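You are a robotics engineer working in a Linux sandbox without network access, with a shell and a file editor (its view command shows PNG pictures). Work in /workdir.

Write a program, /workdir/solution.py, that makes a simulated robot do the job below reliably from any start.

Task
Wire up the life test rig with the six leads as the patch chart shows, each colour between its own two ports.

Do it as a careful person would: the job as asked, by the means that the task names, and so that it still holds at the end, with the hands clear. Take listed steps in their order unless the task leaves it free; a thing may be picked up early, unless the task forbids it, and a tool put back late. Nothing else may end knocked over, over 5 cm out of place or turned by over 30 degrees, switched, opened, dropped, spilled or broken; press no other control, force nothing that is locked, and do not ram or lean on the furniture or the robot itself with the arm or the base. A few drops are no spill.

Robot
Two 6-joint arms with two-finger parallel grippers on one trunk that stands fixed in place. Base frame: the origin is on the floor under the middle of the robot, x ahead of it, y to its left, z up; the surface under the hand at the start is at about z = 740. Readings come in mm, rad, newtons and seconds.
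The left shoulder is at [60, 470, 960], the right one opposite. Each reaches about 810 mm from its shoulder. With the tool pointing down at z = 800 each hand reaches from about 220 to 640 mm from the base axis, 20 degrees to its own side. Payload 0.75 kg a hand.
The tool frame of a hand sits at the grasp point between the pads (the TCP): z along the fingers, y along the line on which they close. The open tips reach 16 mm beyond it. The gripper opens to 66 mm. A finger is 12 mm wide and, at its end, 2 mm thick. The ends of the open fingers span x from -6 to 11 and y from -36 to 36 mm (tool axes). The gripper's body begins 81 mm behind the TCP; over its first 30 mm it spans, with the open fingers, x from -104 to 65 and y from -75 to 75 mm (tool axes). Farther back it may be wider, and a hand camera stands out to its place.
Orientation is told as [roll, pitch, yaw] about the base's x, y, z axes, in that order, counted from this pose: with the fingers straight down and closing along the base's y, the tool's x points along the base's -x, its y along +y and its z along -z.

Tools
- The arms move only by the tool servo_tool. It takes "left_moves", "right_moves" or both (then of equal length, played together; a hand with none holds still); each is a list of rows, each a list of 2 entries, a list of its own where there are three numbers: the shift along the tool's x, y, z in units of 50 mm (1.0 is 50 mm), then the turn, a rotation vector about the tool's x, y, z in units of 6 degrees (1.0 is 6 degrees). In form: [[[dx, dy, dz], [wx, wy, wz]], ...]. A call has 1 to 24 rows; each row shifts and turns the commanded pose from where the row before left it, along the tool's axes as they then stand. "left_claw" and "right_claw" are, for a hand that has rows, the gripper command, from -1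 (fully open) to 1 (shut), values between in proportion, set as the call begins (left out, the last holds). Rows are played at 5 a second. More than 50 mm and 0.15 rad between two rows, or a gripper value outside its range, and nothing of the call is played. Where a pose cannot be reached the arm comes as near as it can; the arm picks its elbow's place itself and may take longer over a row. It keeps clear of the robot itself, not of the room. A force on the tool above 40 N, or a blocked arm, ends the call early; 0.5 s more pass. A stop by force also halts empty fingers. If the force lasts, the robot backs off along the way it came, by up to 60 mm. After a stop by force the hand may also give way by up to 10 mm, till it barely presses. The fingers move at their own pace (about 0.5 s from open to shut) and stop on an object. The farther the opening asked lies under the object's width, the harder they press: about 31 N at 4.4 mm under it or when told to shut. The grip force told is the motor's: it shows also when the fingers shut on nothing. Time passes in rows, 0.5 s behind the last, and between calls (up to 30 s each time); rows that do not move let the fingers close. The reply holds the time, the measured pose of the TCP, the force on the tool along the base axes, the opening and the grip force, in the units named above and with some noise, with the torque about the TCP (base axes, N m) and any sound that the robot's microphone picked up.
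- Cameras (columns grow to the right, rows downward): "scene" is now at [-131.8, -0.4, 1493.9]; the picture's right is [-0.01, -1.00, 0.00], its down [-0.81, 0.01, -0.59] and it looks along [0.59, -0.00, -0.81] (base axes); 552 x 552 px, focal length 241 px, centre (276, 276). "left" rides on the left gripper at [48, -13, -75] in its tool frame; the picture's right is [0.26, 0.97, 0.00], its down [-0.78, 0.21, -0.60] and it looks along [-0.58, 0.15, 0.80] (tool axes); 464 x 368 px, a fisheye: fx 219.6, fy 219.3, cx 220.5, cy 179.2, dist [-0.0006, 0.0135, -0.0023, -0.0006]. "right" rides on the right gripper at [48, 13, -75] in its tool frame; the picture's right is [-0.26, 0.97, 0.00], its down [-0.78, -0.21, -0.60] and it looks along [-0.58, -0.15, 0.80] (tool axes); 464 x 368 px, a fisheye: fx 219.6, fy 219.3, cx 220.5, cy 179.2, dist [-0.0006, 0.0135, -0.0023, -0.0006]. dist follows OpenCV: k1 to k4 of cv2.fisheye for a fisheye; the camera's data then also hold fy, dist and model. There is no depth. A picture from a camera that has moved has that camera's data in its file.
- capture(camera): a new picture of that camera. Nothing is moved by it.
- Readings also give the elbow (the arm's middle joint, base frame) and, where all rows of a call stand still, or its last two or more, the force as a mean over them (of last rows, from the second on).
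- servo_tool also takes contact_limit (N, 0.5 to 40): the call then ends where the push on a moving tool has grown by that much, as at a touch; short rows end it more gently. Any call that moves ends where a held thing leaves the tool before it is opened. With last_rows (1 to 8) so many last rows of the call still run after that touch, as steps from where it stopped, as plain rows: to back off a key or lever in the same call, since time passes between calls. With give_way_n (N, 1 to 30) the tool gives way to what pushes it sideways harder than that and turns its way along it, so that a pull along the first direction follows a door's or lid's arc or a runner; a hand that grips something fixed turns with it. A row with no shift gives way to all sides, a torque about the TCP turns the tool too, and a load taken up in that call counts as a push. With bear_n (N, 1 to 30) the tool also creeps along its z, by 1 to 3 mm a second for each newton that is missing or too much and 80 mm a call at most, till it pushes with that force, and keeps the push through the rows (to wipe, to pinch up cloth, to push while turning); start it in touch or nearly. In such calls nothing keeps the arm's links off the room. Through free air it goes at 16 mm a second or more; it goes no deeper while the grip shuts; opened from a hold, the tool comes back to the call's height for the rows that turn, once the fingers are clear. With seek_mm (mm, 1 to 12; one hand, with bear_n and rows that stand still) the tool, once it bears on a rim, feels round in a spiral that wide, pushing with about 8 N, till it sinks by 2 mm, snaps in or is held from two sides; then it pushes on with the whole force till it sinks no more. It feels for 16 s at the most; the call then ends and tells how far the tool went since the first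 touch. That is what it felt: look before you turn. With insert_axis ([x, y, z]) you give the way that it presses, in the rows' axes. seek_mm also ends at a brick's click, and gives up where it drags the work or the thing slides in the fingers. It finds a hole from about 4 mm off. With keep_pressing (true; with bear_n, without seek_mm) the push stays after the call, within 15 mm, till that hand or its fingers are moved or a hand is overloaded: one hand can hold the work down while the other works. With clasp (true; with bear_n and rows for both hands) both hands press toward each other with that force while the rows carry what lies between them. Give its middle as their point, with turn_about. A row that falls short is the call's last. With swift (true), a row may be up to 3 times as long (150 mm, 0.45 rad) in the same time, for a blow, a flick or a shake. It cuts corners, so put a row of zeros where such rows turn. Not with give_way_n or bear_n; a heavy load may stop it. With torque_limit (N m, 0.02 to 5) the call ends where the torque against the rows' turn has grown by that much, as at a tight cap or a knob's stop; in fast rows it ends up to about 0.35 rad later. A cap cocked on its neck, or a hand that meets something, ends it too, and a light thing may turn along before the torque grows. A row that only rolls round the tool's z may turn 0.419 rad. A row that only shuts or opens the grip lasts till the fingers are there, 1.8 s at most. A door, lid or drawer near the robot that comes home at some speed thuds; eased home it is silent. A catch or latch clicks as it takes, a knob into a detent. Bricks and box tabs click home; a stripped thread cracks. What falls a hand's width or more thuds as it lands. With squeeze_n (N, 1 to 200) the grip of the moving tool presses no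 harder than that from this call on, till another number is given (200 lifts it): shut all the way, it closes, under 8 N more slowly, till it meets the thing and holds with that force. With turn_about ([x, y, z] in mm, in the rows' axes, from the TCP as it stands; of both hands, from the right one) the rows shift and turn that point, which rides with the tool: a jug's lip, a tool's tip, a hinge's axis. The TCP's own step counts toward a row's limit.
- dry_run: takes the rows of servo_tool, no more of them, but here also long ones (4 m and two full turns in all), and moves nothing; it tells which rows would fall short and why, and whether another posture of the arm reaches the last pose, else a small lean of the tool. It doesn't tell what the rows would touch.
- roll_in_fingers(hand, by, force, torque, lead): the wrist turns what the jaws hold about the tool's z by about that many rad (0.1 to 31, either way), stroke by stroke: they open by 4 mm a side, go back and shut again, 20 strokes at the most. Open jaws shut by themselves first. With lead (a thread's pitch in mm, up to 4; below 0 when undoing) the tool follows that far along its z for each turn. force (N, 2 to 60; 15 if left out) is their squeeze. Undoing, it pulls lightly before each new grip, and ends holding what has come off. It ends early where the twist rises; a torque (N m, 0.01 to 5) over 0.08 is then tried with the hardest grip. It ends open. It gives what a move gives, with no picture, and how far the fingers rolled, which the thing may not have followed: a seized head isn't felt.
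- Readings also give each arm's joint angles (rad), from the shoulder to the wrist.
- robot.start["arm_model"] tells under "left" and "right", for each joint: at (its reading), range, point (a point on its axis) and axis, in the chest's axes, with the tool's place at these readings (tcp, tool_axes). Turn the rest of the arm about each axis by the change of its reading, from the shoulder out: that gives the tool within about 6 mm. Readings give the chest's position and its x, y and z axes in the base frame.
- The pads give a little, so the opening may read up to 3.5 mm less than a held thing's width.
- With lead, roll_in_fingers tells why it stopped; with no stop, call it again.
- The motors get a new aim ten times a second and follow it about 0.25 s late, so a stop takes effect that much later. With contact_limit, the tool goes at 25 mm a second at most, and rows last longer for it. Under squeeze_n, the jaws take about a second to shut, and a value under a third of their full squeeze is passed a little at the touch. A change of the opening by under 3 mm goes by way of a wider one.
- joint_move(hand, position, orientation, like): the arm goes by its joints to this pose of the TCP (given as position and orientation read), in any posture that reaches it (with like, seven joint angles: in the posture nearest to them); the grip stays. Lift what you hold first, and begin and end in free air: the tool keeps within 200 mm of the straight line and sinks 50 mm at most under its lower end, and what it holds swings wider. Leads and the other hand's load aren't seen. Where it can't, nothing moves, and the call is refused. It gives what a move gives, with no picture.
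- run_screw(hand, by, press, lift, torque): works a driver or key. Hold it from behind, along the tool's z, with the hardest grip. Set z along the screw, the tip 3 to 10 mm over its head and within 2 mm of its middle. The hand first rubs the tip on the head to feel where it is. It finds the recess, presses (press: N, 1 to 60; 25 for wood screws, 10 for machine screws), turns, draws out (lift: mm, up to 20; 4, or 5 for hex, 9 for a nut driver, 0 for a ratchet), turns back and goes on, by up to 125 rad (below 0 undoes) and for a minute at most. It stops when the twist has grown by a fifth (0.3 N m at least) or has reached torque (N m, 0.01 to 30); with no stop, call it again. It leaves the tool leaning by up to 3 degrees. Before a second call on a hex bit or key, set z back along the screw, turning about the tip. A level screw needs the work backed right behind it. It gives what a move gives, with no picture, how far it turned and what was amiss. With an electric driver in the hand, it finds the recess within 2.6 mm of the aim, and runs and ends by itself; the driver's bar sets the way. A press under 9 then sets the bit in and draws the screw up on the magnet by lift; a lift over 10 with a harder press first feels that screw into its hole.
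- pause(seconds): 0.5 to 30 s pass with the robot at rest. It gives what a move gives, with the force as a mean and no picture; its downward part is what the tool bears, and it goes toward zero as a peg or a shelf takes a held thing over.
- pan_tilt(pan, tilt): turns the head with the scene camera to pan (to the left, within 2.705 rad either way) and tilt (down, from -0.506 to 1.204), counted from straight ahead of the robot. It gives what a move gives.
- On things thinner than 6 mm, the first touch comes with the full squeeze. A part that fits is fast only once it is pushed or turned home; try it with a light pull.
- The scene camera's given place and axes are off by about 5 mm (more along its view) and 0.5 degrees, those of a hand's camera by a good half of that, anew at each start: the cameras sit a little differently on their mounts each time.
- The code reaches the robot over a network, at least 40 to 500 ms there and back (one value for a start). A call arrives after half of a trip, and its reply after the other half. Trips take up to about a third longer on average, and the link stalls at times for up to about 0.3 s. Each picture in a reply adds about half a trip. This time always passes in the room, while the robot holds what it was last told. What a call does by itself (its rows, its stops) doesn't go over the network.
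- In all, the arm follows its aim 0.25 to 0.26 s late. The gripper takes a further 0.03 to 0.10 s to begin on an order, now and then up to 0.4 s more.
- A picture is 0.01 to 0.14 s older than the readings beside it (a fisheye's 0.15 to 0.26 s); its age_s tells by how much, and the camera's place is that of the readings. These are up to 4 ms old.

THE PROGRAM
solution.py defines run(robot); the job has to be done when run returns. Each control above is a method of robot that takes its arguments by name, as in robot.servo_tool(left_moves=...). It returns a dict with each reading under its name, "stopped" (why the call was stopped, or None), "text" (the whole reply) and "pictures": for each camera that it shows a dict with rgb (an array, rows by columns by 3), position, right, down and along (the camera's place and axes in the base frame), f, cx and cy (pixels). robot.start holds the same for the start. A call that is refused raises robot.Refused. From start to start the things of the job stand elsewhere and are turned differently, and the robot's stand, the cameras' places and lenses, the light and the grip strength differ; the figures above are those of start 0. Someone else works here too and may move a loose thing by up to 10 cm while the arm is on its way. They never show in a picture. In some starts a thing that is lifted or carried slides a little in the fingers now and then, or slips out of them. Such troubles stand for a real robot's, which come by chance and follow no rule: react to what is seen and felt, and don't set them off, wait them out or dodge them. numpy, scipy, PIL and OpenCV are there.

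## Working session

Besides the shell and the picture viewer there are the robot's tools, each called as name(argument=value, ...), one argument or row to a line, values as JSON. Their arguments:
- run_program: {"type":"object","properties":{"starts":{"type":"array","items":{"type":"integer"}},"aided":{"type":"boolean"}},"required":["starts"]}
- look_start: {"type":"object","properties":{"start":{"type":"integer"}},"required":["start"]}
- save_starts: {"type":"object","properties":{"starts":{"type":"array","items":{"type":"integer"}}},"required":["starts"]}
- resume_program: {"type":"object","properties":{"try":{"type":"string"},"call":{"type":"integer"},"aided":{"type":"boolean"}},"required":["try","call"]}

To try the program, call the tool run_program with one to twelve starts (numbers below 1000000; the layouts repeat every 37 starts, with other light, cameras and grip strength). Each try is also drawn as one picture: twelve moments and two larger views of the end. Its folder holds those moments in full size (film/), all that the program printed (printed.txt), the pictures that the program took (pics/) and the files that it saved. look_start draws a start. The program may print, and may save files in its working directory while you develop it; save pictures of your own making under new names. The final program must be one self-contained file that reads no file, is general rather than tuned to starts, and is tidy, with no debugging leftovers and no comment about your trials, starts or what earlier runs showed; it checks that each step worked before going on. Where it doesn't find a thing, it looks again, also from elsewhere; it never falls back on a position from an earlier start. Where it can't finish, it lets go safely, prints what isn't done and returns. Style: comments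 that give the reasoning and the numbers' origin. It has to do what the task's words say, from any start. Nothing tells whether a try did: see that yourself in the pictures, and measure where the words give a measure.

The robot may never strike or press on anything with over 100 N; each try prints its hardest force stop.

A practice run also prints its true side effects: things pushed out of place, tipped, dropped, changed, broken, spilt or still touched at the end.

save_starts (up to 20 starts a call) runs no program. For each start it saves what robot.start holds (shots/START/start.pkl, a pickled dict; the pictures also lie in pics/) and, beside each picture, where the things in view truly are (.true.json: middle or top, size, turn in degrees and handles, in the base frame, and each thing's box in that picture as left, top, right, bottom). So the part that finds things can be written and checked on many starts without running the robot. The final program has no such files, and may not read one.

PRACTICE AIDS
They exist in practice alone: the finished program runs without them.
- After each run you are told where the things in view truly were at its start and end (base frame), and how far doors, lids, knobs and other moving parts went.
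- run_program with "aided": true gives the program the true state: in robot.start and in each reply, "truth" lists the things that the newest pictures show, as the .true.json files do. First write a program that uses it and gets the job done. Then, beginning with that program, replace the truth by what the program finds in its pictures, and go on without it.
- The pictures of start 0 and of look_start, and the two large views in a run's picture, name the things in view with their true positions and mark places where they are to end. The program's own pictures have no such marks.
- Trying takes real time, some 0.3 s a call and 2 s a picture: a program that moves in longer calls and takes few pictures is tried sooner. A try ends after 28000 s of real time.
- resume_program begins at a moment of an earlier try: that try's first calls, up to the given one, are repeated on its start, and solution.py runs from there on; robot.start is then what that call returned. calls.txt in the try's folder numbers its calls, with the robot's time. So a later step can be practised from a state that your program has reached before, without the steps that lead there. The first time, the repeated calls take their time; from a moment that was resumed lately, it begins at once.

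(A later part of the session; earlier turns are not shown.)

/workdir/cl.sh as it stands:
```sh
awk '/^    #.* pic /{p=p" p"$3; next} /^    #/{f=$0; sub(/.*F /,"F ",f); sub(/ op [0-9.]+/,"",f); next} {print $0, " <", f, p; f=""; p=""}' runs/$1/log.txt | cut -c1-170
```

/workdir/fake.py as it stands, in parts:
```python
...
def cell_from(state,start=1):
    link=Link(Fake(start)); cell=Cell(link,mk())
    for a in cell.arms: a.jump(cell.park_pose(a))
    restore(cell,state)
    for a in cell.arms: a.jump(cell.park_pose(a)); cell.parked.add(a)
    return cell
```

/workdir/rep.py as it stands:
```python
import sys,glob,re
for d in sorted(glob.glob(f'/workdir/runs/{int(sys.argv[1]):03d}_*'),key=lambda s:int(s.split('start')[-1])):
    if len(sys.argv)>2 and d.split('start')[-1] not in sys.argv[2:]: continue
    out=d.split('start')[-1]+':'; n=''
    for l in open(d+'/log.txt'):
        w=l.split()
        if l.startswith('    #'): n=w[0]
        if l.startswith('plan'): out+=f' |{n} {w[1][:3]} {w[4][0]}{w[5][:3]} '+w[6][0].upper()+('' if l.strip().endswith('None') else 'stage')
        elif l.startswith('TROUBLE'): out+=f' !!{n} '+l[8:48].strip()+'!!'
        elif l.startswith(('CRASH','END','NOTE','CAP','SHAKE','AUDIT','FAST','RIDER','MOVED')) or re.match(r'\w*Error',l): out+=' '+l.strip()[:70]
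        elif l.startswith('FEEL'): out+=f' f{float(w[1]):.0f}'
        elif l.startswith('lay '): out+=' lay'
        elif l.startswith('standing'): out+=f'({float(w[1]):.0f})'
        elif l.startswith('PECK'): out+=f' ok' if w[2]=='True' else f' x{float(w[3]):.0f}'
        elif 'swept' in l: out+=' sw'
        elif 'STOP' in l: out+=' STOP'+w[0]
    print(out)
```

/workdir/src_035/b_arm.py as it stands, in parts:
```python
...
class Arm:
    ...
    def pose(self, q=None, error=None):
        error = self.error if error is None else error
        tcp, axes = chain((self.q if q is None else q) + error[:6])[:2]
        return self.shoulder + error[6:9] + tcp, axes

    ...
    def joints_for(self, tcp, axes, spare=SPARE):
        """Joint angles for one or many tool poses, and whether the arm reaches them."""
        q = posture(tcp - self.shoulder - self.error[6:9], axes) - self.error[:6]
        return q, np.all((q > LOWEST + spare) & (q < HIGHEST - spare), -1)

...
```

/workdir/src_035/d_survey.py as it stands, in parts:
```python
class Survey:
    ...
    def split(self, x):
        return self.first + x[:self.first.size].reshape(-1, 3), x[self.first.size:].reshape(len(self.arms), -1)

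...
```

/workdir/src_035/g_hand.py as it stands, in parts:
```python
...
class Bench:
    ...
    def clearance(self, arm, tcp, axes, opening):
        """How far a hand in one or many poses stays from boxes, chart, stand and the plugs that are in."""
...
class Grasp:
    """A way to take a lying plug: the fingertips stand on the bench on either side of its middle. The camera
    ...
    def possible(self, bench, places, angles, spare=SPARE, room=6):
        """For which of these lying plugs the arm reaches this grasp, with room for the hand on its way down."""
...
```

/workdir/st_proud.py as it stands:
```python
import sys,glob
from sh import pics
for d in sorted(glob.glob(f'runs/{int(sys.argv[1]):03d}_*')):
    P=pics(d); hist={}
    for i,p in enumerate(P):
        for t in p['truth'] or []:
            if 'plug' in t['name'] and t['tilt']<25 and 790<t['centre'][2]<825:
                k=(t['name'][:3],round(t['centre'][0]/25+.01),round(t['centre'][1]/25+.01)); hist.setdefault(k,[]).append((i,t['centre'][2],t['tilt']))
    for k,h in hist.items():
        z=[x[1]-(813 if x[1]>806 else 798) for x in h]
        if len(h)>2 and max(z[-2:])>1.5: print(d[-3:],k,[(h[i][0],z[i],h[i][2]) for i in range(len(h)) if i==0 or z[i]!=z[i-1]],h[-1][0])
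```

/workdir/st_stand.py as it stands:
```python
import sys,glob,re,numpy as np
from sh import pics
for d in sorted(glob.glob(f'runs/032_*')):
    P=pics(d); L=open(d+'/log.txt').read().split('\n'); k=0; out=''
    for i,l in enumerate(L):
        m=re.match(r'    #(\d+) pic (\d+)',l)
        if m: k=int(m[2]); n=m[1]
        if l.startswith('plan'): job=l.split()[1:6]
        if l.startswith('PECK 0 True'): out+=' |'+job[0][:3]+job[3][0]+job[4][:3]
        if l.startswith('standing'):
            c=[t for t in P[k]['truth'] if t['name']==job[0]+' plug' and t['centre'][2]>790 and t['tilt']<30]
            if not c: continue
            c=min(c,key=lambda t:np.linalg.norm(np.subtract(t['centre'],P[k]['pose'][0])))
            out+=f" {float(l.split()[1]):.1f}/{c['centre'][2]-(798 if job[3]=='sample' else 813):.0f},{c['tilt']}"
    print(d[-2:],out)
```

```bash
cd /workdir && cat st_proud3.py; python st_proud.py 35 | tail -20; python st_proud3.py 35; cat sh.py
```

```text
import sys,glob,re,numpy as np,cv2
from sh import pics
from dev import View,mk,Bench
from sheet import sheet
ims=[]; B=mk()
for r in sys.argv[1:]:
  for d in sorted(glob.glob(f'runs/{int(r):03d}_*')):
    P=pics(d); L=open(d+'/log.txt').read().split('\n'); k=0
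    for i,l in enumerate(L):
        m=re.match(r'    #(\d+) pic (\d+)',l)
        if m: k=int(m[2])
        if l.startswith('plan'): job=l.split()[1:6]
        if l.startswith('PECK 0 True'):
            p=P[k]
            for b,q in zip(B,p['boxes']): b.pose=q
            port=[b for b in B if b.name==job[3]][0].port(job[4])
            later=[t for p in P[k+1:] for t in p['truth'] or [] if t['name']==job[0]+' plug' and t['tilt']<12 and t['centre'][2]<823 and np.linalg.norm(np.subtract(t['centre'],port)[:2])<22]
            base=798 if job[3]=='sample' else 813
            if later and later[-1]['centre'][2]-base>1.5:
                rgb=cv2.imdecode(p['rgb'],1); v=View(dict(p,rgb=rgb),*p['view']); c=v.pixels(port).astype(int); w=60
                im=cv2.resize(cv2.getRectSubPix(rgb,(2*w,2*w),(float(c[0]),float(c[1]+15)))[::-1,::-1],(360,360),interpolation=cv2.INTER_CUBIC)
                im=(255*(im/255.)**0.7).astype(np.uint8)
                cv2.putText(im,f"{r}_{d.split('start')[1]} {k} {job[0]} {job[3][0]}{job[4]} z{later[0]['centre'][2]-base:.0f},{later[-1]['centre'][2]-base:.0f}",(5,14),0,0.5,(255,255,0),2); ims.append(im)
sheet(ims,4)
122 ('gre', 20, 9) [(185, 1.0, 3), (189, 3.0, 2), (193, 6.0, 1)] 195
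151 ('blu', 23, -4) [(116, 3.0, 2)] 195
t58 ('blu', 20, -8) [(109, 2.0, 2)] 161
t61 ('blu', 22, -7) [(100, 3.0, 1), (118, 4.0, 1)] 170
t74 ('whi', 24, -7) [(34, 2.0, 2)] 132
t87 ('red', 20, 1) [(125, 2.0, 2), (130, 3.0, 2)] 156
t89 ('blu', 22, -5) [(118, 2.0, 2), (172, 3.0, 2)] 192
import sys,glob,pickle,cv2,numpy as np
from sheet import sheet
def rundir(r):
    if '_' in r: a,b=r.split('_'); return f'/workdir/runs/{int(a):03d}_start{b}'
    return glob.glob(f'/workdir/runs/{int(r):03d}_*')[0]
def pics(r):
    out=[]; f=open((r if r.startswith(('/','runs')) else rundir(r))+'/pics.pkl','rb')
    while True:
        try: out.append(pickle.load(f))
        except Exception: return out
def dec(p): p=dict(p); p['rgb']=cv2.imdecode(p['rgb'],1); return p
if __name__=='__main__':
    from lib0 import project
    sc=float(sys.argv[1]); cols=int(sys.argv[2]); ims=[]
    for a in sys.argv[3:]:
        if '_' in a: P=pics(a); r=a; continue
        for i in (range(*map(int,a.split(':'))) if ':' in a else [int(a)]):
            if i>=len(P): break
            p=dec(P[i]); im=p['rgb']
            if p['cam']=='scene':
                c=project(p,[400,50,780]).astype(int); im=cv2.resize(im[c[1]-95:c[1]+55,c[0]-95-30:c[0]+95+30],(464,int(464*150/250)),interpolation=cv2.INTER_CUBIC)
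            else: im=im[::-1,::-1]
            im=cv2.resize(im,None,fx=sc,fy=sc,interpolation=cv2.INTER_CUBIC)
            cv2.putText(im,f"{r} {i%len(P)} {p['cam'][0]} {p['tag']}",(5,14),0,0.5,(255,255,0),2); ims.append(im)
    sheet(ims,cols)
```

View /workdir/v/a.png

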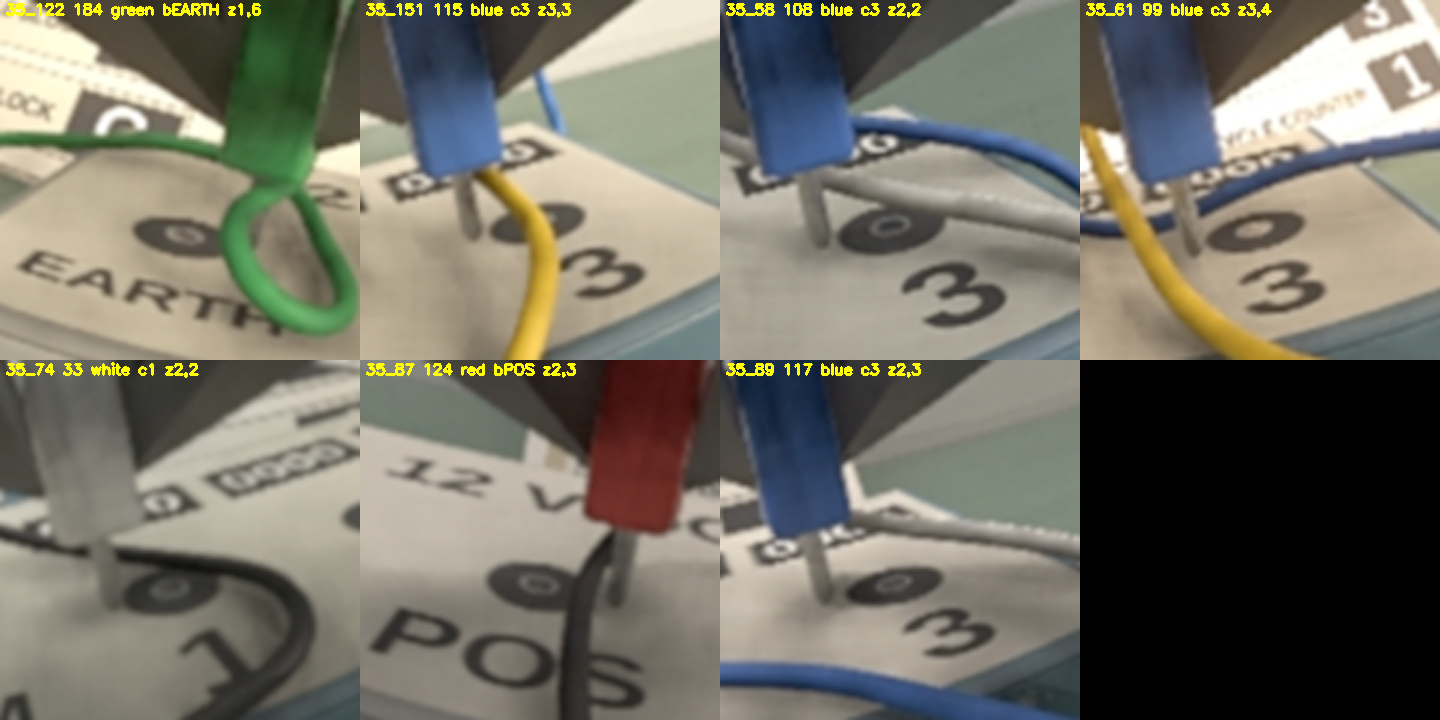

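```bash
cd /workdir && python rep.py 35 89 151 61 92; grep -n "standing" -B6 -A6 src_032/j_insert.py | sed -n 1,90p
```

```text
61: |#46 bla bNEG Rstage |#71 bla bNEG Lstage |#97 bla bNEG L f-1 ok |#132 bla cCOM Lstage |#151 bla cCOM L f-1 x2 ok |#193 whi c1 R f-1 ok |#228 whi sC R !!#231 the plug lies otherwise than it seemed!! |#236 whi sC R f-3 ok STOP#263 |#270 yel c2 Lstage |#297 yel c2 Rstage |#322 yel c2 R f-1 ok |#359 yel sA Rstage |#378 yel sA R f-2 ok |#421 blu c3 Lstage |#448 blu c3 Rstage |#473 blu c3 R f-2 STOP#507 ok |#517 blu sB R !!#520 the plug lies otherwise than it seemed!! |#526 blu sB R !!#536 the plug lies otherwise than it seemed!! |#542 blu sB R !!#545 the plug lies otherwise than it seemed!! |#550 blu sB R !!#553 the plug lies otherwise than it seemed!! |#558 blu sB R f-4 x19 !!#597 the plug does not go in!! lay STOP#602 |#611 red bPOS L f-0 ok |#648 red sFEE Lstage |#667 red sFEE L f-1 ok |#703 gre bEAR Rstage |#730 gre bEAR Lstage |#755 gre bEAR L f0 ok |#789 gre sEAR L f-1 ok |#827 blu sB Rstage |#847 blu sB R f-1 ok END 12 t 1426.60 cpu 159.87
89: |#42 bla bNEG Rstage |#69 bla bNEG Lstage |#93 bla bNEG L f0 ok |#128 bla cCOM Lstage |#147 bla cCOM Lstage |#166 bla cCOM Lstage |#185 bla cCOM Lstage |#204 bla cCOM L !!#208 the plug lies otherwise than it seemed!! |#213 bla cCOM Lstage |#236 bla cCOM Lstage |#255 bla cCOM Lstage |#273 bla cCOM Lstage |#294 whi c1 R f-2 x10 sw sw sw f-1 ok |#373 whi sC Rstage |#392 whi sC R f0 ok |#425 yel c2 Lstage |#450 yel c2 Rstage |#476 yel c2 R f-1 ok |#512 yel sA R f-3 ok |#545 blu c3 Lstage |#570 blu c3 Rstage |#597 blu c3 R f0 ok |#646 blu sB Rstage |#665 blu sB R f1 ok !!#696 no plug to be had!! !!#697 no plug to be had!! !!#698 no plug to be had!! !!#699 no plug to be had!! !!#700 no plug to be had!! |#704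 gre bEAR Rstage |#729 gre bEAR Lstage |#754 gre bEAR L f1 ok |#797 gre sEAR Lstage |#816 gre sEAR L f0 ok |#853 bla cCOM Lstage |#872 bla cCOM L f1 ok STOP#908 !!#940 no plug to be had!! !!#941 no plug to be had!! !!#942 no plug to be had!! !!#943 no plug to be had!! !!#944 no plug to be had!! !!#946 no plug to be had!! !!#947 no plug to be had!! !!#948 no plug to be had!! !!#949 no plug to be had!! !!#950 no plug to be had!! END 10 t 1681.00 cpu 176.27
92: |#43 bla bNEG Rstage |#70 bla bNEG Lstage |#95 bla bNEG L f-1 ok !!#135 no plug to be had!! !!#140 no plug to be had!! !!#145 no plug to be had!! !!#150 no plug to be had!! !!#155 no plug to be had!! |#160 whi c1 R !!#183 the fingers do not get down beside the p!! |#189 whi c1 R !!#200 the plug lies otherwise than it seemed!! |#205 whi c1 R !!#228 the fingers do not get down beside the p!! |#234 whi c1 R !!#237 the plug lies otherwise than it seemed!! |#242 whi c1 R !!#265 the fingers do not get down beside the p!! |#271 yel c2 Lstage |#296 yel c2 Rstage |#321 yel c2 R f-2 ok |#359 yel sA Rstage |#378 yel sA R f-2 ok STOP#404 |#410 blu c3 Lstage |#435 blu c3 Rstage |#460 blu c3 R f0 ok |#501 blu sB R f0 ok |#537 red bPOS L f-1 ok |#570 red sFEE L f-1 ok |#606 gre bEAR Rstage |#633 gre bEAR Lstage |#657 gre bEAR L f1 ok |#698 gre sEAR L !!#709 the plug sits askew in the fingers!! lay |#720 gre sEAR L f-0 ok |#756 bla cCOM Lstage |#775 bla cCOM Lstage |#794 bla cCOM L !!#809 the plug sits askew in the fingers!! lay |#821 bla cCOM L f-1 ok |#862 whi c1 R f0 ok |#903 whi sC Rstage |#921 whi sC R !!#924 the plug lies otherwise than it seemed!! |#929 whi sC R !!#932 the plug lies otherwise than it seemed!! |#937 whi sC R !!#940 the plug lies otherwise than it seemed!! |#945 whi sC R !!#948 the plug lies otherwise than it seemed!!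 |#953 whi sC R !!#956 the plug lies otherwise than it seemed!! |#962 whi sC R !!#965 the plug lies otherwise than it seemed!! |#970 whi sC R !!#973 the plug lies otherwise than it seemed!! |#978 whi sC R !!#981 the plug lies otherwise than it seemed!! |#986 whi sC R !!#989 the plug lies otherwise than it seemed!! |#994 whi sC R !!#997 the plug lies otherwise than it seemed!! END 11 t 1747.70 cpu 186.71
151: |#42 bla bNEG Rstage |#68 bla bNEG Lstage |#93 bla bNEG L f-1 ok |#129 bla cCOM Lstage |#148 bla cCOM L f-1 ok !!#187 no plug to be had!! !!#198 no plug to be had!! !!#209 no plug to be had!! |#214 whi c1 Rstage !!#253 no plug to be had!! !!#267 no plug to be had!! |#272 yel c2 Lstage RIDER 3605.80 |#307 yel c2 Rstage |#333 yel c2 R f-1 ok STOP#371 |#375 yel sA R f0 ok |#408 blu c3 Lstage |#433 blu c3 Rstage |#459 blu c3 R !!#477 the plug is gone!! |#482 blu c3 R f1 ok STOP#519 |#523 blu sB R f0 ok |#556 red bPOS Lstage |#582 red bPOS L f-1 ok |#618 red sFEE Lstage |#638 red sFEE L f-1 ok |#672 gre bEAR Rstage |#698 gre bEAR Lstage |#722 gre bEAR L f-0 ok |#759 gre sEAR L f-2 ok |#798 whi c1 R f-0 ok |#839 whi sC Rstage |#857 whi sC Rstage |#880 whi sC Rstage |#898 whi sC Rstage |#916 whi sC R f-0 ok END 12 t 1533.40 cpu 177.18
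248-            if self.depth() < 2:
249-                stroke = [arm.bring(arm.q, self.grip.tip, self.tip() + length * way) for length in range(4, 27, 4)]
250-                self.play([arm.aim + q - arm.q for q in stroke if self.cell.bench.clearance(arm, *arm.pose(q), 12) > 0] or [arm.aim])
251-                note("  swept", self.off(self.tip()))
252-            arm.move(self.swung(arm.q, ABOVE))
253-
254:    def standing(self):
255-        """How far the plug's body stands above the panel, given that its pin is in the port."""
256-        self.sight()
257-        self.measure((5, 1), 0.09, 20)
258-        ray = self.tip() - self.eye
259-        return PIN + self.eye[2] + ray[2] * norm((self.goal - self.eye)[:2]) / norm(ray[:2]) - self.goal[2]
260-
--
283-            if self.snapped():
284-                return self.release()
285-            if -2 < depth < 3:
286-                continue
287-            # Neither on the panel nor home: the plug has shifted in the fingers, or a cable is in the way.
288-            if not self.pull():
289:                standing = self.standing()
290:                note("FAST", standing)
291:                if standing < 2.5:
292-                    return self.release()
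293-                self.ease()
294-                self.pull()
295-                break
296-            if not -2 < depth < 7.5:
297-                if sweeps == 2 or depth > PIN + 4:
--
309-        """See the plug home, which the snap may come 3 mm short of, and let go of it."""
310-        arm = self.arm
311-        self.socket.filled, self.cell.held = True, None
312-        try:
313-            for force in (17, 21):
314-                self.play([arm.rest()])
315:                standing = self.standing()
316:                note("standing", standing)
317:                if standing < 1.3:
318-                    break
319-                self.ease()
320-                self.push(0.0, force)
321-        finally:
322-            arm.play([arm.rest()] * 2, opening=22)
323-            # The fingers leave along themselves, so that they slide out from under the cable.
```

```bash
cd /workdir && sh cl.sh 035_start89 | awk '/plan black lead in counter COM/{n++} n>=1 && n<=9' | grep -E "^(plan|inspect|staging|TROUBLE|hover|scene)" | head -50 | cut -c1-150; grep -E "pic [0-9]+ scene laid" runs/035_start89/log.txt | sed -n 3,10p; python st_stand.py
```

```text
plan black lead in counter COM left (548 353) 1.53 0.17 0 [(519 427) 1.42 left]  <  
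hover [[(0.77 -1.42) 0.02 0.92]]  < F (1.00 0.00 4.0)    p30
inspect left (519 427 746) [[(529 399) 1.61 0.89]]  < F (3.0 -0.00 4.0)    p32
staging 267.08  <  
plan black lead in counter COM left (529 399) 1.61 -0.17 0 [(539 407) 0.95 left]  <  
hover [[(-0.79 -0.96) -0.02 0.92]]  < F (2.00 -0.00 5.0)    p33
inspect left (539 407 746) [[(542 401) 1.61 0.77]]  < F (3.0 -1.00 5.0)    p35
staging 282.69  <  
plan black lead in counter COM left (542 401) 1.61 0.17 0 [(499 407) 1.34 left]  <  
hover [[(-0.38 -0.89) -0.00 0.91]]  < F (2.00 -1.00 5.0)    p36
inspect left (499 407 746) [[(506 387) 1.79 0.76]]  < F (2.00 -1.00 5.0)    p38
staging 284.36  <  
plan black lead in counter COM left (506 387) 1.79 -0.17 0 [(419 387) 2.14 left]  <  
hover [[(-1.71 -0.86) -0.01 0.93]]  < F (1.00 -1.00 4.0)    p39
inspect left (419 387 746) [[(462 348) -1.02 0.73]]  < F (2.00 1.00 5.0)    p41
plan black lead in counter COM left (462 348) -1.02 0.65 0.00 None  <  
hover [[(4.0 -1.24) 2.95 0.85]]  < F (-8.0 -0.00 5.0)    p42
TROUBLE the plug lies otherwise than it seemed  <  
scene black [[(468 345) -1.22 0.84]]  < F (2.00 1.00 -7.0)    p43
inspect left (468 345 746) [[(462 346) 1.93 0.92]]  < F (2.00 -1.00 4.0)    p44
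staging 245.11  <  
plan black lead in counter COM left (462 346) 1.93 0.17 0 [(379 367) 2.52 left]  <  
hover [[(-0.48 -1.15) -0.00 0.95]]  < F (3.0 -1.00 4.0)    p45
inspect left (379 367 746) [[(464 317) 2.16 0.34]]  < F (-0.00 -0.00 -7.0)    p47
scene black [[(475 311) 1.84 0.86]]  < F (9.0 1.00 2.00)    p48
inspect left (475 311 746) [[(471 307) 1.89 0.93]]  < F (3.0 0.00 4.0)    p49
staging 250.62  <  
plan black lead in counter COM left (471 307) 1.89 0.17 0 [(459 407) 1.75 left]  <  
hover [[(-0.07 -1.31) 0.01 0.94]]  < F (0.00 -1.00 4.0)    p50
inspect left (459 407 746) [[(471 381) 1.86 0.88]]  < F (-4.0 1.00 -5.0)    p52
staging 293.22  <  
plan black lead in counter COM left (471 381) 1.86 0.17 0 [(359 347) 2.96 left]  <  
hover [[(-0.13 -0.73) 0.00 0.90]]  < F (2.00 -0.00 4.0)    p53
inspect left (359 347 746) [[(423 319) 2.10 0.92]]  < F (0.00 0.00 -7.0)    p55
staging 316.24  <  
plan black lead in counter COM left (423 319) 2.10 0.17 0 [(439 367) 2.16 left]  <  
hover [[(0.57 -0.06) 0.01 0.94]]  < F (-9.0 4.0 4.0)    p56
scene white [[(307 -221) -2.76 0.95] [(320 -257) -2.78 0.95] [(316 598) -1.58 0.74] [(503 -181) 0.51 0.65] [(376 631) -2.97 0.64]]  < F (10.0 1.00 3.0
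inspect right (307 -221 746) [[(317 -257) -2.79 0.98] [(304 -221) -2.80 0.97]]  < F (2.00 2.00 4.0)    p59
plan white lead in counter 1 right (317 -257) -2.79 0.65 0.00 None  <  
hover [[(1.44 0.17) 0.01 0.86]]  < F (-9.0 -5.0 4.0)    p60
inspect right (339 -233 746) [[(382 -243) -2.78 0.96]]  < F (1.00 2.00 5.0)    p68
staging 55.17  <  
plan white lead in sample C right (382 -243) -2.78 0.17 0 [(319 -213) -2.72 right]  <  
hover [[(0.59 -0.23) 0.00 0.94]]  < F (-0.00 -0.00 4.0)    p69
inspect right (319 -213 746) [[(323 -210) -2.83 0.92]]  < F (0.00 -1.00 -7.0)    p71
plan white lead in sample C right (323 -210) -2.83 0.65 0.00 None  <  
hover [[(0.41 0.14) 0.01 0.89]]  < F (-12.0 -9.0 2.00)    p72
scene yellow [[(324 497) 2.85 0.82] [(305 466) 2.97 0.81]]  < F (2.00 -0.00 -7.0)    p76
inspect left (324 497 746) [[(321 499) 2.82 0.96] [(302 466) 2.91 0.91] [(405 472) -0.35 0.47] [(361 454) -0.18 0.34]]  < F (1.00 1.00 6.0)    p77
    #144 pic 31 scene laid
    #163 pic 34 scene laid
    #182 pic 37 scene laid
    #201 pic 40 scene laid
    #228 pic 46 scene laid
    #252 pic 51 scene laid
    #270 pic 54 scene laid
    #289 pic 57 scene laid
49  |blabNEG 0.3/0,3 |blacCOM 0.1/0,1 |whic1 |whisC |yelc2 -0.1/0,1 |yelsA -0.1/0,1 |bluc3 0.8/0,1 |blusB -0.4/1,5 |redbPOS 0.1/0,1 |redsFEE -0.2/0,1 |grebEAR -0.1/0,2 |gresEAR -0.6/0,1
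50  |blabNEG -1.3/0,4 |whic1 |whisC |yelc2 -2.5/0,2 |yelsA -0.6/0,1 |bluc3 -1.3/0,4 |blusB -0.1/0,1 |redbPOS -0.3/0,2 |redsFEE -0.5/0,1 |grebEAR -0.1/0,1 |gresEAR
51  |blabNEG 0.3/0,1 |blacCOM 0.0/0,1 |whic1 |whisC |yelc2 0.2/0,2 |yelsA 0.2/0,1 |bluc3 0.1/0,2 |blusB 0.4/0,1 |redbPOS 0.5/0,0 |redsFEE 0.6/0,1 |grebEAR -0.6/0,1 |gresEAR 0.0/0,0
52  |blabNEG 0.1/0,1 |whic1 |whisC |yelc2 0.6/0,1 |yelsA 0.3/0,1 |bluc3 0.7/0,1 |blusB -0.1/0,3 |redbPOS -0.2/0,1 |redsFEE 0.5/0,2 |grebEAR 0.7/0,0 |gresEAR -0.1/0,0 |blacCOM 1.2/0,4
53  |blabNEG -0.2/0,0 |blacCOM 0.2/0,2 |whic1 |whisC |yelc2 0.3/0,3 |yelsA -0.0/0,1 |bluc3 0.7/0,4 |blusB 0.0/0,3 |redbPOS 0.2/0,3 |redsFEE 0.3/0,3 |grebEAR -0.7/0,4 |gresEAR -0.2/0,1
54  |blabNEG 0.2/0,1 |blacCOM 0.1/0,3 |whic1 |whisC |yelc2 0.1/0,1 |yelsA -0.1/0,2 |bluc3 2.4/2,2 1.5/2,3 |blusB 0.2/0,1 |redbPOS -0.4/0,2 |redsFEE -0.1/0,1 |grebEAR -0.0/0,3 |gresEAR -0.4/0,1
55  |blabNEG 0.5/0,2 |blacCOM -0.3/0,0 |whic1 |whisC |yelc2 -0.1/0,1 |yelsA 0.2/0,0 |bluc3 0.0/0,2 |blusB 0.5/0,3 |redbPOS 0.2/0,1 |redsFEE 0.8/1,6 |grebEAR 0.6/0,2 |gresEAR -0.0/0,1
56  |blabNEG 0.0/0,1 |blacCOM 0.4/0,2 |whic1 -0.4/0,2 |whisC |yelc2 -0.1/0,2 |yelsA 0.0/0,2 |bluc3 0.4/0,1 |blusB 0.1/0,0 |redbPOS 0.0/0,1 |redsFEE -0.2/0,4 |grebEAR -0.1/0,1 |gresEAR -0.5/0,1
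57  |blabNEG -0.8/0,1 |blacCOM -3.8/0,1 |whic1 |whisC |yelc2 0.1/0,2 |yelsA -0.0/0,2 |bluc3 -0.1/0,3 |blusB -0.2/0,1 |redbPOS -0.3/0,1 |redsFEE -0.3/0,0 |grebEAR -0.2/0,1 |gresEAR -0.3/0,1
77  |blabNEG -0.5/0,1 |blacCOM 0.2/0,2 |whic1 -0.3/0,3 |whisC 0.1/0,4 |yelc2 0.5/0,2 |bluc3 0.1/0,2 |blusB -0.1/0,1 |redbPOS -0.3/0,1 |grebEAR -0.1/0,1 |gresEAR -0.7/0,1
81  |blabNEG -0.2/0,1 |blacCOM -0.3/0,0 |whic1 0.2/0,2 |whisC -0.2/0,1 |yelc2 0.3/0,1 |yelsA 0.3/0,1 |bluc3 2.2/2,2 2.9/1,4 |blusB -0.1/0,1 |redbPOS 0.3/0,2 |redsFEE -0.7/0,1 |grebEAR -0.1/0,1
85  |blabNEG 0.1/0,1 |blacCOM -0.1/0,2 |whic1 |yelc2 0.3/0,4 |yelsA 0.2/0,1 |bluc3 0.4/0,1 |blusB -0.1/0,2 |redbPOS 0.8/0,2 |redsFEE -0.2/0,3 |grebEAR 3.4/2,2 3.0/1,6 |gresEAR 0.3/0,2 |whisC -0.0/15,0
```

```bash
cd /workdir && cat > t_feas.py <<'EOF'
from fake import *
cell=cell_from(sorted(glob.glob('runs/035_start89/state*.pkl'),key=lambda f:int(f.split('state')[-1][:-4]))[4],15); job=Job(cell)
print([(b.name,b.pose) for b in cell.bench.boxes],[ (str(s),s.place) for s in cell.bench.sockets if s.filled],cell.front,cell.bench.chart)
g=Grasp(cell.arms[0])
for p,a in [((548,353),1.53),((529,399),1.61),((542,401),1.61),((506,387),1.79),((462,346),1.93),((471,307),1.89),((471,381),1.86),((423,319),2.1)]:
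    P=np.array([[*p,746.5]]); out=[]
    for lift in (0,HOVER):
        t,ax=g.pose(P,np.array([a]),lift); q,ok=g.arm.joints_for(t,ax,SPARE/2); out+=[q[0],ok[0],cell.bench.clearance(g.arm,t,ax,27)[0]]
    print(p,a,*map(fmt,out))
A=np.arange(0.6,3.2,0.2)
for x in range(560,300,-30):
    print(x,' '.join(''.join('#' if f else '.' for f in g.possible(cell.bench,[[x,y,746.5]]*len(A),A,SPARE/2,4)) for y in range(460,290,-30)))
EOF
python t_feas.py; python sh.py 1 4 35_89 31 34 37 40 46 51 54 57
```

```text
[('sample', array([429.53,  63.23,   0.03])), ('battery', array([579.53, 143.6 ,   0.04])), ('counter', array([559.38, -66.02,   0.05]))] [('black lead in battery NEG', array([570.67,  97.71, 800.09]))] 234.5 [699.31  45.28   0.06]
(548, 353) 1.53 (-0.48 1.00 1.11 0.59 1.33 0.91) True -25.25 (-0.48 0.92 1.12 0.58 1.39 0.95) True 6.77
(529, 399) 1.61 (-0.41 0.92 1.30 0.60 1.26 0.85) True 2.19 (-0.41 0.83 1.31 0.59 1.32 0.89) True 20.61
(542, 401) 1.61 (-0.39 0.95 1.22 0.60 1.28 0.88) True 3.61 (-0.39 0.87 1.24 0.59 1.34 0.92) True 20.61
(506, 387) 1.79 (-0.42 0.93 1.27 0.51 1.35 0.72) True -6.06 (-0.42 0.84 1.29 0.51 1.41 0.75) True 13.69
(462, 346) 1.93 (-0.51 0.90 1.32 0.41 1.41 0.54) True -14.96 (-0.51 0.82 1.33 0.40 1.47 0.57) True 6.77
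(471, 307) 1.89 (-0.57 0.98 1.16 0.39 1.49 0.56) True -16.18 (-0.57 0.90 1.18 0.39 1.56 0.58) True 6.77
(471, 381) 1.86 (-0.45 0.86 1.41 0.47 1.32 0.61) True -3.85 (-0.45 0.78 1.42 0.47 1.39 0.65) True 17.62
(423, 319) 2.1 (-0.56 0.88 1.37 0.29 1.44 0.37) True -3.86 (-0.56 0.80 1.38 0.29 1.51 0.39) True 6.77
560 ########..... #######...... ####......... ###.......... ###.......... .............
530 ##########... #########.... #####..##.... ####......... ####......... #............
500 ############# ############# ############. #####....#... ###.......... #............
470 ############# ############# ############# ######...#### ###.......### ##..........#
440 ############# ############# ############# #######..#### ###.......### ##.........##
410 ############# ############# ############# ############# ####......### ###........##
380 ############# ############# ############# ############# ####....##### ####.......##
350 .############ .############ .############ .############ .####...##### .####.....###
320 ..########### ..########### ..########### ..########### ..########### ..####....###
```

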